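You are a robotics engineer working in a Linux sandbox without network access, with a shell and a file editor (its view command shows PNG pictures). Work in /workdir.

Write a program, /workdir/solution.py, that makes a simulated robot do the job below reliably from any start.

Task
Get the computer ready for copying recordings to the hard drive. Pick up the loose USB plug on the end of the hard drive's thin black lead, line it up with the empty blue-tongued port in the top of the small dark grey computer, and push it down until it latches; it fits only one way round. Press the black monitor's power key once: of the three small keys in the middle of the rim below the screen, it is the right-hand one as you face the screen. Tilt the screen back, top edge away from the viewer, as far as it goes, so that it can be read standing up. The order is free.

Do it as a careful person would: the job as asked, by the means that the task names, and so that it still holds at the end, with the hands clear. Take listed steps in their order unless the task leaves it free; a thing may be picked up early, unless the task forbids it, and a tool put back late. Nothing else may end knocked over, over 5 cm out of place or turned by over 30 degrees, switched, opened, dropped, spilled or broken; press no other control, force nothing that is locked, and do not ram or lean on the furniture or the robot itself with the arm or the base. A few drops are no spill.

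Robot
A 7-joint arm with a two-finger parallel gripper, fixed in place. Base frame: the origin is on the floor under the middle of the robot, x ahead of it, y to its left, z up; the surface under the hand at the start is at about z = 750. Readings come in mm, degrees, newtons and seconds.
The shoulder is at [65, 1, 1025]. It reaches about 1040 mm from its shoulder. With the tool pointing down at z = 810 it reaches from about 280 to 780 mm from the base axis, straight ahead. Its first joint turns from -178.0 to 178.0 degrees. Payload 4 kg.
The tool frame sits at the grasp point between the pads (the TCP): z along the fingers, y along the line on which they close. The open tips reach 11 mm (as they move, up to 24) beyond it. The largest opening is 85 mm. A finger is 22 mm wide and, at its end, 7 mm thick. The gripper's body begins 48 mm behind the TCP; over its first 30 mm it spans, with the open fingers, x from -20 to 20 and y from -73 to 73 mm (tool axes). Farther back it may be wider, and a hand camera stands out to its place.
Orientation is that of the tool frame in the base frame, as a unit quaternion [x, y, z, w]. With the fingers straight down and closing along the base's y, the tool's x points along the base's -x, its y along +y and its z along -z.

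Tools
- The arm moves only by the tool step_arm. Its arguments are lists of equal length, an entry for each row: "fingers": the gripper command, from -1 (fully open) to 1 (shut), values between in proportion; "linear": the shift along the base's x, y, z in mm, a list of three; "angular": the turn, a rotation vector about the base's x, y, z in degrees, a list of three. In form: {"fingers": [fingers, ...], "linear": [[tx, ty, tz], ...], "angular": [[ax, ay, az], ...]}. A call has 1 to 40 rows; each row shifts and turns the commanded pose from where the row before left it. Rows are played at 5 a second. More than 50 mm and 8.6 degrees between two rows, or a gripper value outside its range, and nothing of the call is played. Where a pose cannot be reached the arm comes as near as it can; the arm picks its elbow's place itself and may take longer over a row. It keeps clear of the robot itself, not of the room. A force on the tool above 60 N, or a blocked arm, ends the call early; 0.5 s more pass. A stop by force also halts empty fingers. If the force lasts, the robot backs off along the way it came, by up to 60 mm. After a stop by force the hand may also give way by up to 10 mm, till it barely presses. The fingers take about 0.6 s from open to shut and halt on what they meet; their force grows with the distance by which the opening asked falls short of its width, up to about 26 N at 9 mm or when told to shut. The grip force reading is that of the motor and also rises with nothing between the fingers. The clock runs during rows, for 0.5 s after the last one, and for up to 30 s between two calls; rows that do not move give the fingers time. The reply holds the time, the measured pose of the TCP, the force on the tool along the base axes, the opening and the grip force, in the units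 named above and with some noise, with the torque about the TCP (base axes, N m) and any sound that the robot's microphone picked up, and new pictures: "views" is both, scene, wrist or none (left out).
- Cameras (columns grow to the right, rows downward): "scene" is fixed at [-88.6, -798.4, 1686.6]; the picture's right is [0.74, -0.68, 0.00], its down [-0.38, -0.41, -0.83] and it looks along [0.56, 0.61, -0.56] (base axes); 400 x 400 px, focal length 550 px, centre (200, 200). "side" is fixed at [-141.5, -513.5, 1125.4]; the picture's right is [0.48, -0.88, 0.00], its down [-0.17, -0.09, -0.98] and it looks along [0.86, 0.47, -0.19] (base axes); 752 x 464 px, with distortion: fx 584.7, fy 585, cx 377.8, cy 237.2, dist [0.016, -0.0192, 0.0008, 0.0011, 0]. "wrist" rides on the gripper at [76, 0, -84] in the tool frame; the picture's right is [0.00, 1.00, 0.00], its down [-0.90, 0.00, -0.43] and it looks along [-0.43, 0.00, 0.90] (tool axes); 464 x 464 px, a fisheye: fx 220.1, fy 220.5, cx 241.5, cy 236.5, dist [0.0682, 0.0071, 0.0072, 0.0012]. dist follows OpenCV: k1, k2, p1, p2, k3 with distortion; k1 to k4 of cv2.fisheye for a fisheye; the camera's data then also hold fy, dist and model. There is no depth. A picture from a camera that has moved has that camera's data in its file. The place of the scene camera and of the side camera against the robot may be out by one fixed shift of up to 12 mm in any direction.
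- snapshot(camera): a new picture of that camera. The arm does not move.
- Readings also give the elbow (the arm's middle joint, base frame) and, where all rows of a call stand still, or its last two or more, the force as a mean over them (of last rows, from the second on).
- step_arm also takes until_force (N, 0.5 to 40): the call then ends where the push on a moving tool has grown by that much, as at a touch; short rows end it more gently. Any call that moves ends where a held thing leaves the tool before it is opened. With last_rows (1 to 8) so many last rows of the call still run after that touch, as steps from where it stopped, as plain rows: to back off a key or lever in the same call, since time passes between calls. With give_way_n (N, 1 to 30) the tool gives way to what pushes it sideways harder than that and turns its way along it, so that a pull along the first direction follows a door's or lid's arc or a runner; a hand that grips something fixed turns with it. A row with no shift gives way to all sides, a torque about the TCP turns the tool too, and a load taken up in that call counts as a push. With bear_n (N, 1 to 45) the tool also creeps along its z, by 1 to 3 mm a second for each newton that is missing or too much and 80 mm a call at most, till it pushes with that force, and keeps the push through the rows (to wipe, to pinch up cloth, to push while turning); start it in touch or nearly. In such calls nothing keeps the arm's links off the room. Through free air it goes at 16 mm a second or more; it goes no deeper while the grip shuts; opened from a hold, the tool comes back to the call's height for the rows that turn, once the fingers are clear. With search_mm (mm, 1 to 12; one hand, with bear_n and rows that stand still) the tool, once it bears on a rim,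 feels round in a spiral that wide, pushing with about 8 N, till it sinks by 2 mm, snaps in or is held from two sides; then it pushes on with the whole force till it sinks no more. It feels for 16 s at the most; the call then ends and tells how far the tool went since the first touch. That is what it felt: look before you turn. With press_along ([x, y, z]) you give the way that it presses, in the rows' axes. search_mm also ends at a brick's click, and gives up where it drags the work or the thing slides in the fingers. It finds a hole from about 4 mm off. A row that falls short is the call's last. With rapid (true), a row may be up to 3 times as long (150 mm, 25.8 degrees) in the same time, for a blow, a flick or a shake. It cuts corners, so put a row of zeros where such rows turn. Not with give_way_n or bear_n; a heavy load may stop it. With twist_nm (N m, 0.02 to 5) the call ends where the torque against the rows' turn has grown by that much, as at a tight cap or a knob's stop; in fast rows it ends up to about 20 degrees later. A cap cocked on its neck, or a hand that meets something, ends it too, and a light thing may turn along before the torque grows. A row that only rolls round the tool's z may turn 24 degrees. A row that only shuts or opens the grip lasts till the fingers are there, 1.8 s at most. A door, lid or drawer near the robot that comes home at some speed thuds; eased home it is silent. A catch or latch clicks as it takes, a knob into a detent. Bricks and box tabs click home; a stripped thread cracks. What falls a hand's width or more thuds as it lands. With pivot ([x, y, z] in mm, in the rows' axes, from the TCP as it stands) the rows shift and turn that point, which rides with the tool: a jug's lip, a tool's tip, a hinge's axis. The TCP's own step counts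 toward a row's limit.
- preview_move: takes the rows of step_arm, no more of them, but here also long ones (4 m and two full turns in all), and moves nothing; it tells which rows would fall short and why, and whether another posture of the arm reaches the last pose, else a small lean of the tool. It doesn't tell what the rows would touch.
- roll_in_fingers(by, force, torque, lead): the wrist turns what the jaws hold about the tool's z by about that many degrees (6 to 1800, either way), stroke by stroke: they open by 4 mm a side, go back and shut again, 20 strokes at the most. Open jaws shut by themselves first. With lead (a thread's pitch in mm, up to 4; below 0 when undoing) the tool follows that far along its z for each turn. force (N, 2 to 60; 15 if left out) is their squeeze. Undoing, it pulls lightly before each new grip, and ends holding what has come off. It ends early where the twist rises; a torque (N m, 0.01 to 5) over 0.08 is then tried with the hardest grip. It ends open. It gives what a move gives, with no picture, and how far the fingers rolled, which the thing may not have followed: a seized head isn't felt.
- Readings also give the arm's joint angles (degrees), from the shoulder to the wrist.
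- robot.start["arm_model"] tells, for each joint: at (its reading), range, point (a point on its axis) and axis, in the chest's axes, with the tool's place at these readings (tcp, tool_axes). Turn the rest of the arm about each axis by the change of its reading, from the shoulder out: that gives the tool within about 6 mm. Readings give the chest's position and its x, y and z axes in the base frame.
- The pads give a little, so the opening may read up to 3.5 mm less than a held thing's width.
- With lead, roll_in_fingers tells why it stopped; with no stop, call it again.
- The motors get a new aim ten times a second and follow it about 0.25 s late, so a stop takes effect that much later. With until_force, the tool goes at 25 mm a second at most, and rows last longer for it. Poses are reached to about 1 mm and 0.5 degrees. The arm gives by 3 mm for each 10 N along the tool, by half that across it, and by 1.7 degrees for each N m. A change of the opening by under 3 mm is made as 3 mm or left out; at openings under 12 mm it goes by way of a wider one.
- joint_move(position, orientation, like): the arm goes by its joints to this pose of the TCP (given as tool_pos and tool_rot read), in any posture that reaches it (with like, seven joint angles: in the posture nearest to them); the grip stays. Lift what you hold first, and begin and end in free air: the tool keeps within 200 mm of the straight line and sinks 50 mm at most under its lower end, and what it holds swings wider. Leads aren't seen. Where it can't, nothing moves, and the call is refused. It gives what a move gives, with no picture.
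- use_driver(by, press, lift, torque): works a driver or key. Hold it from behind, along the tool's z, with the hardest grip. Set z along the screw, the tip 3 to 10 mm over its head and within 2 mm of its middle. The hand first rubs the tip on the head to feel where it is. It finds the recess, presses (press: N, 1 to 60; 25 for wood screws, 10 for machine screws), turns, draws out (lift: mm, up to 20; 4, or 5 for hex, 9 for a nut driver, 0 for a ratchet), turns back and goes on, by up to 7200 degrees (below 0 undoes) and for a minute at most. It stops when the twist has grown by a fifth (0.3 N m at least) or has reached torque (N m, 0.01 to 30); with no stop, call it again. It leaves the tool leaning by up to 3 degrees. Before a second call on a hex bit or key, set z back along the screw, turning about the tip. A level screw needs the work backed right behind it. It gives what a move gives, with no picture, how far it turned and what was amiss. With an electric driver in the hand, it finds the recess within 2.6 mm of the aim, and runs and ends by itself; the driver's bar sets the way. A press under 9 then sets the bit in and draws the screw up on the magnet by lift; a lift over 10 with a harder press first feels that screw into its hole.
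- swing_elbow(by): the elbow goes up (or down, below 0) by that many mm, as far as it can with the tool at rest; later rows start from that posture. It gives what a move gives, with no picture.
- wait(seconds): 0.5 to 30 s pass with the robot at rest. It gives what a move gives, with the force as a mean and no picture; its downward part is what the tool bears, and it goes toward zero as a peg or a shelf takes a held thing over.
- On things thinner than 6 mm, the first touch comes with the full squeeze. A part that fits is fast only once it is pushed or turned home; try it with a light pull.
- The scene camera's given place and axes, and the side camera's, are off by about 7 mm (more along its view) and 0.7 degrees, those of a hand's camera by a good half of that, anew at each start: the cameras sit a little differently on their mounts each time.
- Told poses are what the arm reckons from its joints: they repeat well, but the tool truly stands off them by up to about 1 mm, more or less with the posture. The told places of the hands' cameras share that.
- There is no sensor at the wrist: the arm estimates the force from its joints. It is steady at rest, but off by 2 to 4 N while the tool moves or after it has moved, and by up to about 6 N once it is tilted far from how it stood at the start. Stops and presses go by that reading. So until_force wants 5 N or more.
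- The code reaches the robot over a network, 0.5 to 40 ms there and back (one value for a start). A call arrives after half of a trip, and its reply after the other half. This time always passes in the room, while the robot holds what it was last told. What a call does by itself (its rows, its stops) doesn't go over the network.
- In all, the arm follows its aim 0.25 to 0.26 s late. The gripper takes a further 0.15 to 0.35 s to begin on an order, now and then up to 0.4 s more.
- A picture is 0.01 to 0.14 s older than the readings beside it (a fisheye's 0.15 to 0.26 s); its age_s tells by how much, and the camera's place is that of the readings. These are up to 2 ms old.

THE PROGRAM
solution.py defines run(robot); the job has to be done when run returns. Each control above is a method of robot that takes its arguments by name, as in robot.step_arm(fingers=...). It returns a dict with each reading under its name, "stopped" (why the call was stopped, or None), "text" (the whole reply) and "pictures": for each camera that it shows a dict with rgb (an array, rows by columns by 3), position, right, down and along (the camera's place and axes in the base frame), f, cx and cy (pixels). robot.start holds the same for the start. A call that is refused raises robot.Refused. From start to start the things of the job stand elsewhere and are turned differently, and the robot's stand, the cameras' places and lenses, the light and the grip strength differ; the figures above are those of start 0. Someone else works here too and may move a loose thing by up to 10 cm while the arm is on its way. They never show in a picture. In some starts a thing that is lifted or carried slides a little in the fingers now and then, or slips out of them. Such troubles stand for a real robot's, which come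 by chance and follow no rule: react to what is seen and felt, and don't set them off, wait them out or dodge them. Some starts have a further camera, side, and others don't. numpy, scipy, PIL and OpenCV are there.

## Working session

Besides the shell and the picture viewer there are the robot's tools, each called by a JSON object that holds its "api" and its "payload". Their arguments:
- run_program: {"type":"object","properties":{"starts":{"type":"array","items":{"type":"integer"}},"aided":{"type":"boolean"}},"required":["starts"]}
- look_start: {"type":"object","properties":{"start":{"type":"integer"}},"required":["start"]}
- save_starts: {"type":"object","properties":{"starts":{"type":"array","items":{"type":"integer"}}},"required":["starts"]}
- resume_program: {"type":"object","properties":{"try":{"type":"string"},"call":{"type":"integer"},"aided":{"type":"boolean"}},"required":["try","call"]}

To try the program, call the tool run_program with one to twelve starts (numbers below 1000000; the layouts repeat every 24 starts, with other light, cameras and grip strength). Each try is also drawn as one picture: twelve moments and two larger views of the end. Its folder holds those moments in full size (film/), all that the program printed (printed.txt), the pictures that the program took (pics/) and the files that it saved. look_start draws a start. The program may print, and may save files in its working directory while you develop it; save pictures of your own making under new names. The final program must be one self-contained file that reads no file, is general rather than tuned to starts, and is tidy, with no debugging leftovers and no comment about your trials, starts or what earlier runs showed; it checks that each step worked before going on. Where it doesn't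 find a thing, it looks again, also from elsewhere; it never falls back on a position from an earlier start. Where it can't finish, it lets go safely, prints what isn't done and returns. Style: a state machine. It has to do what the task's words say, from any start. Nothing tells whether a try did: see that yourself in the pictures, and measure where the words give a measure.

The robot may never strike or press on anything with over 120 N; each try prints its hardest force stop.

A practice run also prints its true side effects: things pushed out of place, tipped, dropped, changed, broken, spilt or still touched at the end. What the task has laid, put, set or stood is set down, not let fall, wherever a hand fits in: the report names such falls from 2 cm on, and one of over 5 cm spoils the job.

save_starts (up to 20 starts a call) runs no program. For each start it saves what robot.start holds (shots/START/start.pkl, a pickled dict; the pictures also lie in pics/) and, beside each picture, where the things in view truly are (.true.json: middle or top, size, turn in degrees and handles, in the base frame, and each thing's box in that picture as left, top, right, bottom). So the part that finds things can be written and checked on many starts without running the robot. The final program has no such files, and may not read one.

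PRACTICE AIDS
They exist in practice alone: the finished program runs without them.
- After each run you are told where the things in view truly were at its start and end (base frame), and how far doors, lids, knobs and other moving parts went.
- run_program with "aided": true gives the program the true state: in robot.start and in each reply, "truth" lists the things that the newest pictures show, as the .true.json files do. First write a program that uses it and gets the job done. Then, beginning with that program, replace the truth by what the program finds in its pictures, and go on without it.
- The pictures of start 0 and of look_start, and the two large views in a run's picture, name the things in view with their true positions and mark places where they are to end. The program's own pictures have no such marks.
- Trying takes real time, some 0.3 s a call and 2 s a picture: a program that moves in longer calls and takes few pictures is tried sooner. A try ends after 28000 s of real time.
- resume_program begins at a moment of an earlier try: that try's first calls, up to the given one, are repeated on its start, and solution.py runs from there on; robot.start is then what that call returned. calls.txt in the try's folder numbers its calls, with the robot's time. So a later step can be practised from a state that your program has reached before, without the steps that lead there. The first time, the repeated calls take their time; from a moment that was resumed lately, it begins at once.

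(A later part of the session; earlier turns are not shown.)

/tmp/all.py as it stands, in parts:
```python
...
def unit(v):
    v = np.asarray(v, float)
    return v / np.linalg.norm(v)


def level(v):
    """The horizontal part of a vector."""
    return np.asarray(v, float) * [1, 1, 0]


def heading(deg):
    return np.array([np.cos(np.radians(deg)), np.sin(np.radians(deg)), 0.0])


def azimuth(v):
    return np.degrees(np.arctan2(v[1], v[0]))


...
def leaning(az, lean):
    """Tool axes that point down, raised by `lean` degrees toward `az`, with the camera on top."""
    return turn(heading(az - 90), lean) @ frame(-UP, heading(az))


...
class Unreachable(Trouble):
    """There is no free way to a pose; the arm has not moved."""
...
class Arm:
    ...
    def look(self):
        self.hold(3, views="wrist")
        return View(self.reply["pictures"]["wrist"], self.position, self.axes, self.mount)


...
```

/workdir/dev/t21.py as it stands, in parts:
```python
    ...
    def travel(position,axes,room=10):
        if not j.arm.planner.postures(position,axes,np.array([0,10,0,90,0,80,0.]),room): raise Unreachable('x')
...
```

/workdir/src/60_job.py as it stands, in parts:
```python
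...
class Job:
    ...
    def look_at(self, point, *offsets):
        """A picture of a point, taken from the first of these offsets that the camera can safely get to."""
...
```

```bash
cd /workdir && cat src/60_job.py
```

```text
# ---------------------------------------------------------------- the job

FINGERTIP = 24.5            # how far the shut fingers reach beyond the TCP
HIGH = DESK + 490           # a height of the TCP that clears everything on the desk
PRESS_DOWN = {"press_along": [0, 0, -1]}
EDGE_LEAN = 68              # the hand's lean at the port when it holds the plug by its faces
PORT_BIAS = 2.5             # the slanted look puts the port this much too far away
PRELOAD = 3.0               # how far below the computer's top the tip is aimed while it feels for the port
SWEEP_LINES = [(10, 0), (14, 1.1), (14, -1.1), (16, 0), (14, 2.2), (14, -2.2)]   # half length, offset to the side
KEY_RISE, KEY_STROKE = 2.3, 3.5     # how far the key stands out of the rim, and how far the finger aims beyond it
TILT_TRAVEL = 51.5          # how far the screen's top edge moves from upright to its stop


class Job:
    """A state machine: each state is a method that does one step, checks it and returns the next state."""

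    def __init__(self, robot):
        self.robot, self.arm = robot, Arm(robot)
        self.parts = {"the plug is not latched in its port": [self.find_port, 8],
                      "the power key is not pressed": [self.find_key, 3],
                      "the screen is not tilted back": [self.push_screen, 3]}
        self.part, self.surveys, self.layings = None, 0, 0
        self.screen = self.facing = self.face = self.key = self.key_view = self.edge = self.lamp_was_lit = None
        self.computer = self.port = self.port_yaw = self.port_axes = self.inward = self.by_width = None
        self.plug = self.hint = self.spot = self.roll = self.tip = self.top = self.free_force = None
        self.trail, self.lines = [], []

    def run(self):
        state = self.next_part
        while state:
            try:
                state = state()
            except (Trouble, self.robot.Refused) as trouble:
                print(f"{state.__name__}: {trouble}")
                state = self.recover
        for undone in self.parts:
            print("Not done:", undone)

    def next_part(self):
        self.part = next((part for part, (_, tries) in self.parts.items() if tries > 0), None)
        if self.part is None:
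            return self.withdraw
        return self.survey if self.screen is None else self.parts[self.part][0]

    def finish_part(self):
        del self.parts[self.part]
        return self.next_part

    def recover(self):
        """Lays down what the hand still holds, gets clear, and counts a failed try."""
        arm = self.arm
        with contextlib.suppress(Trouble, self.robot.Refused):
            if self.trail and self.holds_plug():
                if arm.position[2] > COMPUTER_TOP and np.linalg.norm(level(arm.position - self.computer)) < 200:
                    arm.go(arm.position + 30 * UP, step=6)
                    arm.travel(*self.overview())
                for position, axes in self.trail[:0:-1]:
                    arm.go(position, axes, 20)
                self.lay_down(*self.trail[0])
        with contextlib.suppress(Trouble, self.robot.Refused):
            if self.trail:
                self.trail, self.hint = [], arm.position
            arm.grip(np.clip(arm.opening, 32, 85))
            self.back_off()
        self.parts[self.part][1] -= 1
        return self.next_part

    def withdraw(self):
        with contextlib.suppress(Trouble, self.robot.Refused):
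            az = azimuth(self.arm.position)
            self.arm.travel(400 * heading(az) + HIGH * UP, leaning(az, 10))

    def back_off(self):
        arm = self.arm
        if arm.position[2] < HIGH - 60:
            arm.go(arm.position - 55 * arm.axes[:, 2], step=12)
            arm.go(arm.position + 40 * UP)
        arm.grip(85)

    # ------------------------------------------------------------ looking round

    def look_at(self, point, *offsets):
        """A picture of a point, taken from the first of these offsets that the camera can safely get to."""
        az = azimuth(point)
        for back, lean, offset in itertools.product((0, 50, 100, 170), (20, -5, 40), offsets):
            sight = back * heading(az) - offset
            axes = leaning(az, np.clip(lean + np.degrees(np.arctan2(sight @ heading(az), -sight[2])), -20, 70))
            with contextlib.suppress(Unreachable):
                self.arm.travel(point - sight - axes @ MOUNT, axes, room=35)
                return self.arm.look()
        raise Unreachable("there is no room to look")

    def look_over_desk(self, azimuths, radius=540):
        views = []
        for az in azimuths:
            self.arm.travel(radius * heading(az) + HIGH * UP, leaning(az, 50))
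            views.append(self.arm.look())
        return views

    def survey(self):
        """Looks over the desk from high up, calibrates the camera and finds the monitor and the computer."""
        arm, scene = self.arm, self.robot.start["pictures"]["scene"]
        if arm.position[2] > MONITOR_TOP:
            arm.move(level(arm.position) + HIGH * UP)
        sight = np.array(scene["along"])
        ahead = azimuth(scene["position"] + sight * (DESK + 100 - scene["position"][2]) / sight[2])
        spread = min(45 + 15 * self.surveys, 90)
        self.surveys += 1
        views = self.look_over_desk(ahead + np.arange(spread, -spread - 1, -30))
        arm.mount = mounting(np.median([mount_error(view.picture) for view in views], 0))
        views = [View(view.picture, view.tcp, view.tool, arm.mount) for view in views]
        middle, reach = 600 * heading(ahead), 400 + 5 * spread
        score, place, yaw = find_top(views, middle + COMPUTER_TOP * UP, reach, COMPUTER_SIZE, np.arange(0, 180, 3))
        if score > 0.38:
            self.note_computer(place, yaw)
        self.find_monitor(views, middle, reach, np.arange(0, 180, 1.5))
        return self.next_part

    def note_computer(self, place, yaw):
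        self.computer, self.port_yaw = place, yaw
        self.arm.planner.obstacles["computer"] = Box(place - 65 * UP, yaw, COMPUTER_SIZE + (130,))

    def find_monitor(self, views, near, reach, yaws):
        _, place, yaw = find_top(views, level(near) + MONITOR_TOP * UP, reach, MONITOR_SIZE, yaws)
        score, place, yaw = find_top(views, place, 12, MONITOR_SIZE, yaw + np.arange(-2, 2.1, 0.25), 1.5)
        if score < 0.33:
            self.screen = None
            raise Trouble("the monitor is not in sight")
        self.facing = yaw if heading(yaw) @ place > 0 else yaw + 180
        self.screen = level(place) - (MONITOR_SIZE[0] / 2 + 1) * heading(self.facing)
        self.arm.planner.obstacles["monitor"] = Box(
            self.screen + 75 * heading(self.facing) + (DESK + 183) * UP, self.facing, (150, MONITOR_SIZE[1], 366))

    def revisit_monitor(self):
        az = azimuth(self.screen)
        views = self.look_over_desk((az + 16, az - 14))
        self.find_monitor(views, self.screen, 130, self.facing + np.arange(-30, 30, 1.5))

    # ------------------------------------------------------------ the port

    def overview(self):
        """A pose that has the computer's top in sight."""
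        out = unit(level(self.computer))
        return self.computer + 150 * UP - 140 * out, leaning(azimuth(out), 48)

    def fit_port(self, view, yaws, reach):
        guesses = [find_port(view, self.computer + turn(UP, yaw) @ PORT_FROM_MIDDLE, yaw + np.arange(-4, 4.1, 1), reach)
                   for yaw in yaws]
        return max(guesses, key=lambda found: found[0])

    def find_port(self):
        """Finds the port, and the side from which the hand can bring the plug the right way round."""
        arm = self.arm
        if self.port is not None:
            return self.seek_plug
        if self.computer is None:
            self.screen = None
            raise Trouble("the computer is not in sight")
        arm.travel(*self.overview())
        score, port, yaw = self.fit_port(arm.look(), (self.port_yaw, self.port_yaw + 180), 50)
        if score < 0.65:
            self.computer = None
            raise Trouble("the computer's top is not where it was seen")
        self.note_computer(port - turn(UP, yaw) @ PORT_FROM_MIDDLE, yaw)
        self.by_width = heading(yaw + 90) @ port > heading(yaw + 180) @ port
        self.inward = heading(yaw + (90 if self.by_width else 180))
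        self.port_axes = leaning(azimuth(self.inward), 90 if self.by_width else EDGE_LEAN)
        close = port + 55 * UP - 22 * self.inward
        arm.travel(close + 30 * UP - 50 * self.inward, self.port_axes)
        arm.go(close)
        score, port, _ = find_port(arm.look(), port, [yaw], 8, PORT_MARKS, 0.25)
        arm.go(close + 30 * UP - 50 * self.inward)
        if score < 0.8:
            raise Trouble("the port does not show from close by")
        self.port = port - PORT_BIAS * self.inward
        return self.seek_plug

    # ------------------------------------------------------------ the plug on the desk

    def seek_plug(self):
        """Looks down on one stretch of the desk after the other, the likeliest first."""
        left, right = sorted((azimuth(self.screen), azimuth(self.computer)), reverse=True)
        places = [radius * heading(az) + DESK * UP for radius in (480, 700)
                  for az in np.arange(right - 25, left + 40, 10000 / radius)] + [self.computer]
        hint = 480 * heading((left + right) / 2) if self.hint is None else self.hint
        places.sort(key=lambda place: np.linalg.norm(level(place - hint)))
        ruled_out = []
        for place in [level(hint) + DESK * UP] + places:
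            if self.arm.planner.obstacles["monitor"].distance(place) < 30:
                continue
            with contextlib.suppress(Unreachable):
                view = self.look_at(place, 270 * UP + 170 * unit(level(place)) - 0.35 * level(place))
                for _ in range(3):
                    score, plug = find_plug(view, place, 100 if place is self.computer else 190, ruled_out)
                    if score < 1.15:
                        break
                    if self.confirm_plug(plug):
                        return self.choose_spot
                    ruled_out.append(plug.place)
        raise Trouble("the plug is not in sight")

    def confirm_plug(self, guess):
        """Whether what looks like the plug does so from closer by, or else has its orange label."""
        with contextlib.suppress(Unreachable):
            score, self.plug = find_plug(self.look_at(guess.place, 220 * UP, 280 * UP), guess.place, 25)
            return score > 1.7 or score > 1.25 and self.sees_label()
        return False

    def sees_label(self):
        """Whether the label is on the plug's left side, or on top if it lies flat."""
        side = heading(self.plug.yaw + 90) * (0 if self.plug.flat else 0.5)
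        view = self.look_at(self.plug.place, 230 * (UP + side), 310 * (UP + side))
        return label_shows(view, self.plug) > 0.1

    def sight_plug(self, reach=45):
        """Finds the plug again from close by; tells whether it lies as it was thought to."""
        before = self.plug
        score, self.plug = find_plug(self.arm.look(), before.place, reach)
        self.hint = before.place
        if score < 1.35:
            raise Trouble("the plug is not where it was seen")
        return np.linalg.norm(self.plug.place - before.place) < 12 and abs(wrap(self.plug.yaw - before.yaw)) < 15

    def choose_spot(self):
        """Picks a bare piece of desk, well away from the monitor, where the hand has room to take the plug."""
        if self.spot is None:
            side = np.sign(wrap(azimuth(self.computer) - azimuth(self.screen)))
            places = np.array([radius * heading(azimuth(self.screen) + side * az) + DESK * UP
                               for radius in (440, 480, 520) for az in range(30, 64, 3)])
            gaps = self.arm.planner.obstacles["monitor"].distance(places)
            view = self.look_at(places[np.abs(gaps - 300).argmin()], 330 * UP)
            place = places[(clutter(view, places, 80) + np.abs(gaps - 300) / 2000).argmin()]
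            self.spot = Plug(place, azimuth(place) + side * 110, False)
        return self.check_lie

    def check_lie(self):
        """Decides whether the plug can be gripped for the port as it lies, and else how to lay it anew."""
        place, yaw, flat = self.plug
        self.roll = 0
        if np.linalg.norm(place - self.spot.place) < 70 and abs(wrap(yaw - self.spot.yaw)) < 65:
            label = self.sees_label()
            if label != flat and (self.by_width or not flat):
                return self.view_plug
            self.roll = 40 * (-1 if label or not flat and self.layings % 2 else 1)
        self.layings += 1
        if self.layings % 4 == 0:
            raise Trouble("the plug does not stay the right way up")
        return self.shift_plug

    def holds_plug(self):
        return self.arm.fingers > 0.9 and 5 < self.arm.opening < 19

    def grasp(self, plug, way, lean, roll):
        """The pose in which the fingertips are beside a plug's body, just over the surface."""
        ahead = way * heading(plug.yaw)
        axes = turn(heading(plug.yaw), roll) @ leaning(azimuth(ahead), lean)
        lowest = 1.2 + 11 * abs(axes[2, 0]) + 14 * abs(axes[2, 1])
        return plug.place + lean / 5 * ahead + lowest * UP - FINGERTIP * axes[:, 2], axes

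    def shifting_grasp(self):
        """A grasp from above that the arm can get to, and from which the wrist can turn to the spot."""
        swing = wrap(self.spot.yaw - self.plug.yaw) - wrap(azimuth(self.spot.place) - azimuth(self.plug.place))
        for roll, lean, way in itertools.product((0, 20, -20), (28, 0, 50), (-1, 1)):
            position, axes = self.grasp(self.plug, way, lean, roll)
            wrist = wrap(azimuth(way * heading(self.plug.yaw)) - azimuth(self.plug.place))
            if (max(abs(wrist), abs(wrist + swing)) < 165
                    and self.arm.planner.postures(position - 50 * axes[:, 2], axes, self.arm.joints)):
                return way, lean, roll
        raise Trouble("the plug lies out of reach")

    def shift_plug(self):
        """Takes the plug from where it lies and lays it on the bare spot."""
        arm = self.arm
        for _ in range(3):
            way, lean, roll = self.shifting_grasp()
            position, axes = self.grasp(self.plug, way, lean, roll)
            arm.travel(position - 50 * axes[:, 2], axes)
            if self.sight_plug():
                break
        position, axes = self.grasp(self.plug, way, lean, roll)
        arm.grip(32)
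        arm.go(position - 22 * axes[:, 2], axes, 10)
        arm.move(position, axes, 4, until_force=8)
        arm.grip(0)
        self.trail = [(arm.position, axes)]
        if not self.holds_plug():
            raise Trouble("the fingers missed the plug")
        self.carry(arm.position + 60 * UP, axes, 10)
        position, laid = self.grasp(self.spot, way, lean, self.roll)
        midway = level(arm.position + position) / 2 + arm.position[2] * UP
        self.carry(midway, turn(UP, wrap(self.spot.yaw - self.plug.yaw) / 2) @ axes, 25)
        self.carry(position + 60 * UP, laid, 25)
        self.lay_down(position, laid)
        self.plug = self.spot
        self.sight_plug(70)
        return self.check_lie

    def carry(self, position, axes, step):
        self.arm.go(position, axes, step)
        self.trail.append((position, axes))
        if not self.holds_plug():
            raise Trouble("the plug has slipped out")

    def lay_down(self, position, axes):
        arm = self.arm
        arm.go(position + 20 * UP, axes, 15)
        arm.move(position + 0.5 * UP, axes, 3, until_force=10)
        arm.grip(arm.opening + 16)
        self.trail, self.hint = [], position
        self.back_off()

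    def view_plug(self):
        """Measures the plug's place from straight above."""
        ahead, flat = heading(self.plug.yaw), self.plug.flat
        self.arm.travel(self.plug.place + 85 * UP + MOUNT[0] * ahead, frame(-UP, -ahead))
        if not self.sight_plug() or self.plug.flat != flat:
            raise Trouble("the plug has moved")
        return self.grip_faces if not self.by_width else self.grip_width if flat else self.roll_plug

    def grip_faces(self):
        """Grips the plug by its broad faces, with the fingers slanted toward its tip."""
        arm, place, ahead = self.arm, self.plug.place, heading(self.plug.yaw)
        axes = turn(heading(self.plug.yaw + 90), EDGE_LEAN - 90) @ frame(-UP, -ahead)
        position = place - 12.4 * ahead + 1.2 * UP - axes @ [11, 0, FINGERTIP]
        arm.grip(35)
        arm.go(position - 30 * axes[:, 2], axes)
        arm.move(position, axes, 5, until_force=10)
        arm.grip(0)
        self.trail = [(arm.position, arm.axes)]
        if not 6.8 < arm.opening < 9.2 or arm.position[2] > position[2] + 3:
            raise Trouble("the plug does not sit square in the fingers")
        self.tip = arm.axes.T @ (place + PLUG_MIDDLE * ahead + PLUG_WIDTH / 2 * UP - arm.position) * [1, 0, 1]
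        return self.bring_plug

    def roll_plug(self):
        """Rolls the plug on to its label between the fingers, and shuts them before the lead can turn it back."""
        arm, ahead, left = self.arm, heading(self.plug.yaw), heading(self.plug.yaw + 90)
        gap, axes = 16.0, turn(ahead, 30) @ frame(-UP, -ahead)
        hinge = self.plug.place - 8 * ahead + 3.5 * left - axes @ [0, gap / 2, FINGERTIP]
        arc = [hinge + 15.8 * (np.cos(a) * left + np.sin(a) * UP) for a in np.radians(np.linspace(108, 52, 22))]
        arm.grip(gap)
        arm.go(arc[0] + 20 * UP, axes)
        arm.go(arc[0] + UP, axes, 6)
        arm.hold(5, bear_n=8, **PRESS_DOWN)
        arm.rows(np.diff(arc, axis=0), np.zeros((21, 3)), bear_n=8, **PRESS_DOWN)
        arm.grip(0)
        self.trail = [(arm.position, arm.axes)]
        arm.go(level(arm.position + FINGERTIP * arm.axes[:, 2]) + (DESK + 10 + FINGERTIP) * UP, frame(-UP, -ahead))
        return self.bed_plug

    def grip_width(self):
        """Grips a plug that lies flat across its width."""
        arm, ahead = self.arm, heading(self.plug.yaw)
        position = self.plug.place - 8 * ahead + (1.2 + FINGERTIP) * UP
        arm.grip(35)
        arm.go(position + 25 * UP, frame(-UP, -ahead))
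        arm.move(position, step=5, until_force=10)
        arm.grip(0)
        return self.bed_plug

    def bed_plug(self):
        """Presses the held plug on to the desk, rocking, so that it lies square and deep between the pads."""
        arm = self.arm
        arm.hold(8, bear_n=20, **PRESS_DOWN)
        rocking = np.outer(np.repeat([2.5, -2.5, 2.5, -2.5], [3, 6, 6, 3]), heading(self.plug.yaw + 90))
        arm.rows(0 * rocking, rocking, bear_n=20, pivot=[0, 0, -22], **PRESS_DOWN)
        arm.hold(3, bear_n=10, **PRESS_DOWN)
        self.trail = [(arm.position, arm.axes)]
        if not 14.3 < arm.opening < 15.6 or arm.position[2] > DESK + FINGERTIP + 3:
            raise Trouble("the plug does not sit square in the fingers")
        self.tip = np.array([-PLUG_MIDDLE - 8, 0, arm.position[2] - DESK - PLUG_THICKNESS / 2])
        return self.bring_plug

    # ------------------------------------------------------------ plugging in

    def bring_plug(self):
        """Carries the plug, tip down, to the port, and checks on the way that the computer has stayed."""
        arm, az = self.arm, azimuth(self.computer)
        self.carry(arm.position + 80 * UP, arm.axes, 12)
        self.carry(500 * heading(az) + (DESK + 160) * UP, leaning(az, 0), 25)
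        self.carry(*self.overview(), 20)
        score, port, _ = self.fit_port(arm.look(), [self.port_yaw], 50)
        if score < 0.4 or np.linalg.norm(port - self.port) > 12:
            self.port = None
            raise Trouble("the computer is not where it was")
        arm.travel(self.over_port(-50, 0, 50), self.port_axes)
        arm.go(self.over_port(0, 0, 25), step=12)
        self.lines = list(SWEEP_LINES)
        return self.touch_top

    def port_frame(self):
        return turn(UP, azimuth(self.inward))

    def over_port(self, inward, aside, up):
        """Where the TCP is when the plug's tip is so far from the port."""
        return self.port + self.port_frame() @ [inward, aside, up] - self.port_axes @ self.tip

    def tip_offset(self):
        """From the port to the plug's tip: inward, aside and up."""
        return (self.arm.position + self.arm.axes @ self.tip - self.port) @ self.port_frame()

    def depth(self):
        return self.top - self.tip_offset()[2]

    def load(self):
        """The force on the plug: inward, aside and up."""
        return (self.arm.force - self.free_force) @ self.port_frame()

    def nudge(self, shift, count=3, pitch=0, **options):
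        """Shifts the aim of the plug's tip (inward, aside, up), and pitches the hand about the tip."""
        arm, axes = self.arm, self.port_frame()
        stopped = arm.rows([axes @ shift / count] * count, [axes[:, 1] * pitch / count] * count,
                           pivot=(arm.axes @ self.tip).tolist(), **options)
        note("nudge", self.tip_offset(), self.load(), pitch or "")
        if not self.holds_plug():
            raise Trouble("the plug has slipped out")
        return stopped

    def press(self, inward, aside, down, pitch=0):
        """One step toward pressing the plug with these forces."""
        self.nudge(np.clip((self.load() + [inward, aside, -down]) * [0.35, 0.3, 0.45], -2.5, 2.5), pitch=pitch)

    def ease_off(self):
        for _ in range(16):
            self.press(0, 0, -2)
            if self.load()[2] < 2:
                break

    def touch_top(self):
        """Sets the plug's tip down just beyond the port."""
        if not self.lines:
            raise Trouble("the plug does not find the port")
        reach, aside = self.lines[0]
        self.arm.go(self.over_port(reach, aside, 14), self.port_axes, 6)
        self.free_force = self.arm.force
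        if not self.nudge([0, 0, -22], 30, until_force=5) or self.tip_offset()[2] < -3.5:
            raise Trouble("the plug has shifted in the fingers")
        self.nudge([0, 0, -PRELOAD])
        self.top = self.tip_offset()[2]
        return self.sweep

    def sweep(self):
        """Draws the tip lightly back over the port until it drops in or is held."""
        reach, aside = self.lines.pop(0)
        heights, drags = [self.top], []
        for _ in range(int(2 * reach / 1.4) + 2):
            self.nudge([-1.4, np.clip(0.5 * (aside - self.tip_offset()[1]), -0.5, 0.5), 0])
            heights.append(self.tip_offset()[2])
            drags.append(self.load()[0])
            if heights[-1] < max(heights[-3:]) - 1.2 or drags[-1] > np.median(drags[2:] + [3.5]) + 3:
                return self.push_home
        return self.lift_tip

    def lift_tip(self):
        self.ease_off()
        self.nudge([0, 0, max(self.depth(), 0) + 10], 8)
        return self.touch_top

    def push_home(self):
        """Pushes lightly into the port's mouth, then firmly; where the plug sticks, it is wiggled and rocked."""
        self.arm.heard, start, pitched = "", self.tip_offset(), 0
        way = -np.sign(start[0])    # a plug that has turned in the fingers meets the port early or late
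        remedies = [(3, 0, 0), (-3, 0, 0), (0, 3, 0), (0, -3, 0)] + [(0, 0, 2 * way)] * 7 + [(0, 0, -2 * way)] * 10
        for _ in range(60):
            force = 25 if self.depth() > 4.5 else 11
            stuck = self.load()[2] > force - 2.5
            if stuck and not remedies:
                break
            inward, aside, pitch = remedies.pop(0) if stuck else (0, 0, 0)
            self.press(inward, aside, force, pitch)
            pitched += pitch
            if "snap" in self.arm.heard:
                return self.let_go
            if np.linalg.norm(level(self.tip_offset() - start)) > 5 + abs(pitched) / 2:
                break
        if self.depth() < 3:
            return self.lift_tip
        self.ease_off()
        raise Trouble("the plug does not latch")

    def let_go(self):
        self.ease_off()
        self.arm.grip(35)
        self.trail = []
        self.back_off()
        if find_port(self.arm.look(), self.port, [self.port_yaw], 6, PORT_MARKS, 0.5)[0] > 0.87:
            self.hint = self.port
            raise Trouble("the port is empty again")
        return self.finish_part

    # ------------------------------------------------------------ the monitor

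    def facing_pose(self, point):
        """Tool axes that put the shut fingers' upper edge on a point of the screen, and that edge."""
        arm, options = self.arm, []
        for off in (0, -20, 20, -40, 40):
            axes, edge = leaning(self.facing + off, 60), np.array([11, 4 * np.sign(off), FINGERTIP])
            postures = arm.planner.postures(point - 90 * heading(self.facing + off) + 40 * UP - axes @ edge,
                                            axes, arm.joints)
            if postures:
                options.append((min(arm.planner.slack(postures[0]), 15), -abs(off), off, axes, axes @ edge))
        if not options:
            raise Trouble("the monitor is out of reach")
        return max(options, key=lambda option: option[:3])[3:]

    def find_key(self):
        self.revisit_monitor()
        arm, into = self.arm, heading(self.facing)
        self.key = self.screen - 3 * into + 3 * heading(self.facing - 90) + KEY_HEIGHT * UP
        axes, self.edge = self.facing_pose(self.key)
        self.key_view = self.key - 70 * unit(level(axes[:, 2])) + 30 * UP - self.edge
        arm.travel(self.key_view - 50 * axes[:, 2] + 50 * UP, axes)
        arm.go(self.key_view, axes)
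        lamp = find_lamp(arm.look(), self.key, self.facing, 30)
        if self.lamp_was_lit is None:
            self.lamp_was_lit = lamp is not None
        if self.lamp_was_lit != (lamp is not None):
            self.back_off()
            return self.finish_part
        if lamp is not None:
            self.key = level(lamp) - 1.2 * into + 1.1 * heading(self.facing - 90) + KEY_HEIGHT * UP
        return self.feel_rim

    def feel_rim(self):
        """Touches the bare rim beside the keys lightly, to learn just how far off it is."""
        arm, into = self.arm, heading(self.facing)
        beside = self.key + 26 * heading(self.facing - 90) + 2 * UP - self.edge
        arm.grip(0)
        arm.go(beside - 9 * into, step=15)
        forces = []
        for _ in range(22):
            arm.rows([0.5 * into] * 2 + [0 * into] * 2, np.zeros((4, 3)))
            forces.append(-arm.force @ into)
            note("rim", (arm.position - beside) @ into, forces[-1])
            if len(forces) > 2 and forces[-1] > np.median(forces) + 2.5:
                self.key = self.key + ((arm.position - beside) @ into - KEY_RISE) * into
                self.face = level(self.key) + KEY_RISE * into
                arm.rows([-5 * into] * 3, np.zeros((3, 3)))
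                return self.press_key
        raise Trouble("the rim is not where it was seen")

    def press_key(self):
        """Presses and lets go in one brisk stroke, too light to turn the screen on its hinge."""
        arm, into = self.arm, heading(self.facing)
        front = self.key + 1.5 * heading(self.facing - 90) - self.edge
        arm.go(front - 10 * into, step=10)
        arm.go(front - 5 * into, step=2)
        arm.heard, step = "", ((front - arm.position) @ into + KEY_STROKE) / 2 * into
        arm.rows([step] * 2 + [0 * step] * 2 + [-2 * step] * 2, np.zeros((6, 3)))
        arm.go(self.key_view, step=15)
        arm.grip(85)
        if self.lamp_was_lit == (find_lamp(arm.look(), self.key, self.facing, 30) is not None):
            raise Trouble("the lamp has not changed")
        self.back_off()
        return self.finish_part

    def push_screen(self):
        """Pushes the top of the rim back until the hinge is felt at its stop, and no harder."""
        if self.face is None:
            self.revisit_monitor()
            self.face = self.screen
        arm, into = self.arm, heading(self.facing)
        rim = self.face + (MONITOR_TOP - 11) * UP
        axes, edge = self.facing_pose(rim)
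        arm.travel(rim - 90 * into + 40 * UP - edge, axes)
        arm.grip(0)
        arm.go(rim - 28 * into - edge, axes, 20)
        arm.go(rim - 20 * into - edge, axes, 3)
        idle, drag, gone = arm.force, [], -20
        for _ in range(36):
            step = (2.0 if gone < TILT_TRAVEL - 16 else 0.7) * into
            arm.rows([step] * 3 + [0 * step] * 2, np.zeros((5, 3)))
            gone, force = (arm.position + edge - rim) @ into, (idle - arm.force) @ into
            note("tilt", gone, force, arm.position[2] + edge[2])
            at_stop = gone > TILT_TRAVEL - 5 and force > np.median(drag[-6:] or [6]) + 3
            if at_stop or force > 16 or gone > TILT_TRAVEL + 8:
                break
            if force > 4:
                drag.append(force)
        arm.rows([-1.5 * into] * 14, np.zeros((14, 3)))
        if not at_stop:
            raise Trouble("the screen's stop was not felt")
        self.back_off()
        return self.finish_part


def note(*_):
    pass


def run(robot):
    Job(robot).run()
```

```bash
cd /workdir && cat dev/wrap.py; cat solution.py; cat dev/sol_dev.py; cat dev/t21.py; cat dev/build.py; cat dev/st.sh dev/kt.sh dev/pl.sh dev/lg.sh; ls; ls runs 2>/dev/null | tail -20
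```

```text
"""Dev wrapper: runs the job with logging."""
import sys,traceback; sys.path.insert(0,'/workdir/dev')
from har import *
import core
np.set_printoptions(precision=1,suppress=True,linewidth=200)
def fmt(x):
    if isinstance(x,core.Plug): return f'{x.place} {x.yaw:.0f} {"flat" if x.flat else "edge"}'
    return round(float(x),2) if isinstance(x,(float,np.floating)) else x
def devrun(robot,prepare=None):
    spy=Spy(robot); cur=['?']; J=[None]
    core.note=lambda *a: LOG('  #',*map(fmt,a))
    look=core.Arm.look
    def look2(a):
        v=keep(look(a),cur[0],spy); t={x['name']:x for x in a.reply.get('truth',[])}.get('hard drive plug')
        if t: LOG('  # plug',t['centre'],t['foot_top_z'],'in tool',a.axes.T@(t['centre']-a.position))
        return v
    core.Arm.look=look2
    for name in 'find_plug find_port find_top label_shows find_lamp'.split():
        def w(f,name=name):
            def g(*a,**k):
                r=f(*a,**k); LOG('  #',name,*(map(fmt,r) if isinstance(r,tuple) else [fmt(r)])); return r
            return g
        setattr(core,name,w(getattr(core,name)))
    job=core.Job(spy); state=prepare(job) if prepare else job.next_part
    try:
        while state:
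            cur[0]=state.__name__; LOG('==',cur[0],'call',spy.n)
            with open('states.pkl','ab') as f: pickle.dump((spy.n,cur[0],snap(job)),f)
            try: state=state()
            except (core.Trouble,robot.Refused) as e:
                LOG('!!',cur[0],e); print(cur[0],str(e)[:80]); state=job.recover
        LOG('END',list(job.parts)); print('END',list(job.parts))
    except Exception: LOG('CRASH',traceback.format_exc()); print('CRASH')
def snap(job):
    d={k:v for k,v in vars(job).items() if k not in('robot','arm','parts','carry','bring_plug')}
    d={k:(('Plug',)+tuple(v) if isinstance(v,core.Plug) else v) for k,v in d.items()}
    d['_parts']={k:v[1] for k,v in job.parts.items()}; a=job.arm
    d['_arm']=dict(mount=a.mount,fingers=a.fingers,aim=a.aim); d['_obs']={k:vars(b) for k,b in a.planner.obstacles.items()}
    return d
def resumer(run,call):
    def prepare(job):
        with open(f'/workdir/runs/{run}/states.pkl','rb') as f:
            found=None
            while True:
                try: n,name,d=pickle.load(f)
                except EOFError: break
                if n==call: found=name,d
        name,d=found
        job.arm.planner=core.Planner(pickle.load(open(f'/workdir/shots/{int(run.split("start")[1])%24}/start.pkl','rb'))) if 'arm_model' not in job.robot.start else job.arm.planner
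        for k in list(job.parts):
            if k in d['_parts']: job.parts[k][1]=d['_parts'][k]
            else: del job.parts[k]
        vars(job.arm).update(d['_arm'])
        for k,b in d['_obs'].items(): o=core.Box.__new__(core.Box); vars(o).update(b); job.arm.planner.obstacles[k]=o
        vars(job).update({k:(core.Plug(*v[1:]) if isinstance(v,tuple) and isinstance(v[0],str) else v) for k,v in d.items() if k[0]!='_'})
        return getattr(job,name,None)
    return prepare

def inject_drops(job,plan):
    """plan: list of (state name, n-th carry in it, share of the way); each is used once, in order."""
    plan=list(plan); carry=job.carry; a=job.arm
    def carry2(position,axes,step):
        import inspect
        name=inspect.stack()[1].function
        if plan and plan[0][0]==name and plan[0][1]==len(job.trail):
            share=plan.pop(0)[2]; rv=core.Rotation.from_matrix(axes@a.axes.T).as_rotvec()
            a.go(a.position+share*(position-a.position),core.Rotation.from_rotvec(share*rv).as_matrix()@a.axes,step)
            a.grip(30); a.grip(0); LOG('!! INJECTED drop at',a.position); raise core.Trouble('dropped')
        carry(position,axes,step)
    job.carry=carry2
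import sys; sys.path.insert(0,'/workdir/dev')
from wrap import *
def prep(job):
    for k in list(job.parts)[1:]: del job.parts[k]
    inject_drops(job,[('shift_plug',1,.9),('shift_plug',2,.7),('bring_plug',1,1),('bring_plug',2,.8),('bring_plug',3,.5),('bring_plug',3,1)])
    job.parts[list(job.parts)[0]][1]=10
    return job.next_part
def run(robot): devrun(robot,prep)
import sys; sys.path.insert(0,'/workdir/dev')
from wrap import *
def run(robot): devrun(robot)
# reachability maps with the planner only
import sys,pickle; sys.path.insert(0,'/workdir/dev')
from core import *; import core,geo
from fake import Fake
def mk(s):
    st=pickle.load(open(f'/workdir/shots/{s}/start.pkl','rb')); j=Job(Fake(st)); T=geo.truth(s); c=T['small computer']; m=T['monitor screen']
    j.note_computer(np.array(c['centre'])+65*UP,c['yaw']); j.facing=azimuth(m['axis'])+90; j.screen=level(m['centre'])-17*heading(j.facing)
    j.arm.planner.obstacles['monitor']=Box(j.screen+75*heading(j.facing)+(DESK+183)*UP,j.facing,(150,MONITOR_SIZE[1],366))
    p0=level(T['hard drive plug']['centre'])+DESK*UP; R=turn(UP,round((j.facing-30.7)/45)*45)
    sp=p0+R@[55,320,0]; j.spot=Plug(sp,azimuth(sp)+110,False)
    def travel(position,axes,room=10):
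        if not j.arm.planner.postures(position,axes,np.array([0,10,0,90,0,80,0.]),room): raise Unreachable('x')
    j.arm.travel=travel; j.arm.look=lambda:None
    return j,p0,R
def ok(f):
    try: f(); return True
    except Trouble: return False
if __name__=='__main__':
  for s in map(int,sys.argv[1:]):
    j,p0,R=mk(s); print('layout',s,' rows x, cols y (desk frame); top-look/label-looks(4)/grasps(4)')
    for x in (360,442,520,620,700):
        o=''
        for y in (-240,-159,-80,0,80,160,240):
            p=p0+R@[x-442,y+159,0]
            if min(b.distance(p) for b in j.arm.planner.obstacles.values())<5: o+='  --- '; continue
            t=ok(lambda:j.look_at(p,220*UP,280*UP)); l=g=0
            for yaw in (184,274,4,94):
                j.plug=Plug(p,yaw+azimuth(R[:,0]),False); side=heading(j.plug.yaw+90)*.5
                l+=ok(lambda:j.look_at(p,230*(UP+side),310*(UP+side))); g+=ok(j.shifting_grasp)
            o+=f'  {int(t)}{l}{g} '
        print(x,o)
import glob,re,ast
s=''.join(open(f).read() for f in sorted(glob.glob('/workdir/src/*.py')))
s=re.sub(r'def note\(\*_\):\n    pass\n\n\n','',s)
s=re.sub(r'(?m)^ *note\(.*\)\n','',s)
ast.parse(s); assert 'note(' not in s
open('/workdir/solution.py','w').write(s); print(len(s.splitlines()),'lines; longest',max(map(len,s.splitlines())))
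#!/bin/bash
# st.sh RUN... : states and troubles on one line
for r in "$@"; do echo -n "$r: "; grep -E '^(==|!!|END|CRASH|[A-Za-z]*Error)' /workdir/runs/$r/log.txt | grep -v -E 'next_part|finish_part' | sed -e 's/== \(.*\) call \(.*\)/\1@\2/' | cut -c1-90 | tr '\n' ' '; echo; done
#!/bin/bash
# kt.sh RUN.. : key and tilt summary
for r in "$@"; do L=/workdir/runs/$r/log.txt
echo -n "$r drop $(grep -B1 '== start_in' $L | grep nudge | tail -1 | sed 's/.*nudge \(\[[^]]*\]\).*/\1/' | tr -s ' ') rim "; grep '# rim' $L | tail -${N:-3} | awk '{printf "%.1f:%.1f ",$3,$4}'; echo -n $(grep -o "heard: click.*'" $L) ; echo -n " lamp $(grep '# find_lamp' $L | tail -1 | cut -c15-) tilt "; grep '# tilt ' $L | tail -4 | awk '{printf "%.1f:%.1f ",$3,$4}'; echo; done
#!/usr/bin/env python3
# pl.sh RUN : plug-finding story
import re,sys
last=None;o=''
for l in open(f'/workdir/runs/{sys.argv[1]}/log.txt'):
    l=l.strip(); n=[float(x) for x in re.findall(r'-?\d+\.?\d*',l)]
    if l.startswith('=='):
        s=l.split()[1]
        if s not in('next_part','find_port','finish_part','choose_spot'): o+=('\n' if s=='recover' else '')+s+'@%d '%n[-1]
    elif l.startswith('# plug'):
        t='T(%d,%d,%d-%d)'%(n[0],n[1],n[3],n[4]); o+=t+' ' if t!=last else ''; last=t
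    elif l.startswith('# find_plug'): o+='%.2f(%d,%d,%d%s) '%(n[0],n[1],n[2],n[4],l.split()[-1][0])
    elif l.startswith('# label'): o+='L%.2f '%n[0]
    elif l.startswith(('!!','END','CRASH')): o+=l[:70]+'; '
print(o)
#!/bin/bash
# lg.sh RUN [width] : the log without the per-call lines
grep -E '^(==|!!|  #|END|CRASH|Trace|  File|[A-Za-z]*Error)|heard|stopped in' /workdir/runs/$1/log.txt | sed -e "s/stopped in row \([0-9]*\): \([^;]*\);.*/STOP \1/" -e 's/ q \[[^]]*\]//' -e 's/  */ /g' -e 's/\[ /[/g' | cut -c1-${2:-150}
dev
pics
runs
shots
solution.py
src
start0
view
036_start10
037_start10
038_start10
039_start2
040_start0
040_start10
040_start12
040_start3
041_start10
042_start10
043_start1
043_start17
043_start18
043_start20
043_start22
043_start23
043_start5
043_start9
044_start5
045_start5
```

```bash
cd /workdir && python3 - <<'E'
import re
p='src/60_job.py'; s=open(p).read()
old=s[s.index('    def look_at(self'):s.index('    def look_over_desk')]
new='''    def look_at(self, point, *offsets):
        """A picture of a point, taken from the first of these offsets that the camera can safely get to."""
        for back, twist, lean, offset in itertools.product((0, 50, 100, 170), (0, 80, -80), (20, -5, 40), offsets):
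            az, sight = azimuth(point) + twist, back * unit(level(point)) - offset
            axes = leaning(az, np.clip(lean + np.degrees(np.arctan2(sight @ heading(az), -sight[2])), -20, 70))
            with contextlib.suppress(Unreachable):
                self.arm.travel(point - sight - axes @ MOUNT, axes, room=35)
                return self.arm.look()
        raise Unreachable("there is no room to look")

'''
s=s.replace(old,new); open(p,'w').write(s)
E
cat dev/core.py | head -20; time python3 dev/t21.py 5 23
```

```text
"""Loads the pieces in src/ as one namespace (dev only)."""
import glob as _g
for _f in sorted(_g.glob('/workdir/src/*.py')): exec(compile(open(_f).read(),_f,'exec'))
layout 5  rows x, cols y (desk frame); top-look/label-looks(4)/grasps(4)
360   144   144   144   144   144   144   144 
442   144   144   144   144   144   144   144 
520   134   ---   144   144   144   144   144 
620   ---   ---   ---   144   144   144   144 
700   ---   030   133   133   144   144   144 
layout 23  rows x, cols y (desk frame); top-look/label-looks(4)/grasps(4)
360   144   144   144   144   144   144   144 
442   144   144   144   144   144   144   144 
520   134   ---   144   144   144   144   144 
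620   ---   ---   ---   144   144   144   144 
700   ---   020   133   134   142   142   144 
real	0m47.724s
user	0m47.827s
sys	0m0.052s
```

{"api": "run_program", "payload": {"starts": [5], "aided": true}}

```text
start 5: the program ran to its end; ended at 1156 s after 478 calls; force stops 0; side effects: none; picture: runs/046_start5/film.png
truly, at the start (base frame, mm): hard drive plug middle [442.0, -209.0, 757.0], turned 33.0 degrees; small computer middle [851.0, 60.0, 815.0], turned 178.0 degrees; monitor screen middle [636.0, -384.0, 962.0], turned to 0.0 degrees (shut -15.0, open 4.0)
truly, at the end (base frame, mm): hard drive plug middle [461.0, 80.0, 758.0], turned 143.0 degrees; small computer middle [851.0, 60.0, 815.0], turned 178.0 degrees; monitor screen middle [636.0, -384.0, 962.0], turned to 0.0 degrees (shut -15.0, open 4.0)
truly, parts that move: monitor screen turns from -15 (shut) to 4 (open) degrees: 0 at the start, 0 to 0 on the way, 0 at the end; computer power button slides from 0 (shut) to 2 (open) mm: -0 at the start, -0 to -0 on the way, -0 at the end; capo lever turns from 0 (shut) to -24 (open) degrees: 0 at the start, 0 to 0 on the way, 0 at the end; spruce ukulele g string tuning peg turns from 0 (shut) to 360 (open) degrees: -0 at the start, -0 to -0 on the way, -0 at the end; spruce ukulele e string tuning peg turns from 0 (shut) to 360 (open) degrees: 0 at the start, 0 to 0 on the way, 0 at the end; pliers handle turns from 0 (shut) to 62 (open) degrees: -0 at the start, -0 to -0 on the way, -0 at the end; tuner display turns from -150 (shut) to 150 (open) degrees: -0 at the start, -0 to -0 on the way, -0 at the end; mahogany ukulele c string tuning peg turns from 0 (shut) to 360 (open) degrees: -0 at the start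, -0 to -0 on the way, -0 at the end
shift_plug dropped
shift_plug dropped
check_lie the plug does not stay the right way up
bring_plug dropped
bring_plug dropped
bring_plug dropped
seek_plug the plug is not in sight
seek_plug the plug is not in sight
seek_plug the plug is not in sight
seek_plug the plug is not in sight
END ['the plug is not latched in its port']
```

```bash
cd /workdir && dev/pl.sh 046_start5 | cut -c1-1500; grep INJECT runs/046_start5/log.txt
```

```text
survey@0 T(442,-209,750-765) seek_plug@18 1.79(442,-206,182e) 2.08(441,-208,184e) check_lie@27 shift_plug@27 2.21(442,-208,184e) !! INJECTED drop at [ 436.6 -209.7  832. ]; !! shift_plug dropped; 
recover@40 seek_plug@44 T(432,-197,750-765) 1.71(431,-198,168e) 1.90(432,-197,172e) check_lie@53 shift_plug@53 2.14(433,-196,172e) !! INJECTED drop at [452.  -76.9 838.6]; !! shift_plug dropped; 
recover@64 seek_plug@68 T(438,-93,750-765) 1.83(438,-92,130e) 2.08(438,-93,130e) check_lie@72 shift_plug@72 2.17(438,-93,132e) T(498,141,750-765) 1.88(498,139,84e) check_lie@89 L0.09 !! check_lie the plug does not stay the right way up; 
recover@93 seek_plug@97 1.91(498,141,84e) 1.99(498,141,84e) check_lie@101 L0.08 shift_plug@103 1.87(497,140,84e) T(488,144,750-765) 1.50(490,143,80e) check_lie@120 L0.10 view_plug@123 2.16(488,144,78e) grip_faces@126 bring_plug@130 !! INJECTED drop at [486.6 133.8 859.5]; !! bring_plug dropped; 
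recover@133 seek_plug@137 T(501,180,750-765) 2.14(502,179,62e) 2.27(502,180,62e) check_lie@142 L0.12 view_plug@144 2.32(501,180,62e) grip_faces@149 bring_plug@153 !! INJECTED drop at [497.8  62.2 899.4]; !! bring_plug dropped; 
recover@157 seek_plug@161 T(457,86,750-765) 1.97(458,86,82e) 2.24(458,87,80e) check_lie@165 L0.11 view_plug@167 2.31(456,86,80e) grip_faces@170 bring_plug@174 !! INJECTED drop at [604.8  41.2 970.5]; !! bring_plug dropped; 
recover@179 seek_plug@183 T(461,80,750-767) 1.36(725,181,202e) 1.26(731,186,202e) L0.00 1.09(467,79,68e) 1.29(723,-72,280e) 1.24(722,-71,278e) 1.07(656,-34,188e) 1.38(464,79,66e) 1.47(459,82,50e) L-0.02 0.98(556,281,110f) 1.24(751,254,82e) 1.31(756,257,82e) L-0.04 1.21(623,340,334f) 0.81(621,318,18f) 1.17(631,319,76f) 1.08(630,303,280f) 1.29(405,-305,148e) 1.00(399,-320,130e) 0.86(601,-142,182e) 0.95(556,279,116f) 0.84(882,125,152e) 1.20(553,309,100f) 1.20(550,308,96f) 1.06(563,328,188f) 1.02(319,-294,102f) 0.97(643,305,90f) 1.57(657,-378,318e) 1.30(361,-349,112f) 0.60(360,-347,110f) 1.17(638,-355,110e) 1.06(460,-308,66f) 0.94(396,-808,220e) !! seek_plug the plug is not in sight; 
recover@254 seek_plug@258 1.45(724,180,204e) 1.30(732,187,204e) L-0.00 1.25(463,80,52f) 1.36(460,82,54e) L-0.05 1.25(722,-74,278e) 1.09(721,-76,82e) 1.07(656,-33,188e) 1.02(628,-55,76e) 1.21(631,319,76f) 1.12(631,303,280f) 1.18(624,341,332f) 0.73(618,316,14f) 1.14(717,215,198e) 1.36(408,-306,148e) 1.42(402,-317,144e) L-0.87 0.81(459,-296,38f) 0.93(557,279,116f) 0.73(882,126,158e) 1.27(553,310,100f) 1.21(550,308,96f) 1.10(716,222,196e) 0.94(390,-402,136e) 0.92(644,305,90f) 1.50(657,-378,320e) 1.11(640,-358,108e) 1.41(393,-324,144e) 1.22(401,-318,144e) 1.13(460,-309,66f) 0.94(396,-811,222e) !! seek_plug the plug is not in sight; 
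recover@331 seek_plug@335 1.29(725,180,202e) 1.18(732,186,202e) 1.24(721,-71,278e) 1.21(722,-72,278e) 1.13(465,80,58f) 1.09(656,-34,188e) 1.41(465,80,68e) 1.43(459,83,48e) L-0.04 1.00(559,281,130f) 1.23(623,339,334f) 0.83(621,318,20f) 1.24(630,318,76f) 1.11(631,304,280f) 1.19(717,214,198e) 1.30(722,217,198e) L-0.02 0.86(426,-314,196f) 0.91(557,279,116f) 0.81(858,126,24e) 1.26(553,310,100f) 1.21(550,308,96f) 1.03(563,327,188f) 1.12(319,-294,102f) 0.98(644,304,90f) 1.49(657,-378,320e) 1.35(638,-353,112e) 0.99(534,-425,240f) 1.11(460,-309,66f) 0.95(395,-811,222e) !! seek_plug the plug is not in sight; 
recover@402 seek_plug@406 1.22(464,80,54f) 1.42(460,82,56e) L-0.06 1.15(725,180,200e) 1.16(728,178,202e) 1.16(732,186,202e) 1.00(657,-34,190e) 1.03(557,280,120f) 1.26(717,215,200e) 1.25(722,217,198e) 1.24(751,255,82e) 1.37(756,258,82e) L-0.04 1.21(631,318,76f) 1.11(631,303,280f) 1.19(407,-305,148e) 1.15(399,-319,130e) 0.86(628,-58,74e) 0.92(563,333,198e) 0.76(883,128,162e) 1.22(553,310,100f) 1.15(550,308,96f) 1.02(563,328,188f) 1.16(575,-303,38e) 0.62(566,-306,30e) 1.07(475,-376,138f) 1.02(644,305,90f) 1.58(657,-378,318e) 1.41(639,-354,110e) 1.29(361,-350,110f) 0.64(332,-353,216e) 1.43(392,-324,144e) 1.17(403,-321,146e) 1.09(460,-309,66f) 0.93(395,-811,222e) !! seek_plug the plug is not in sight; 
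recover@472 withdraw@476 END ['the plug is not latched in its port']; 
!! INJECTED drop at [ 436.6 -209.7  832. ]
!! INJECTED drop at [452.  -76.9 838.6]
!! INJECTED drop at [486.6 133.8 859.5]
!! INJECTED drop at [497.8  62.2 899.4]
!! INJECTED drop at [604.8  41.2 970.5]
```

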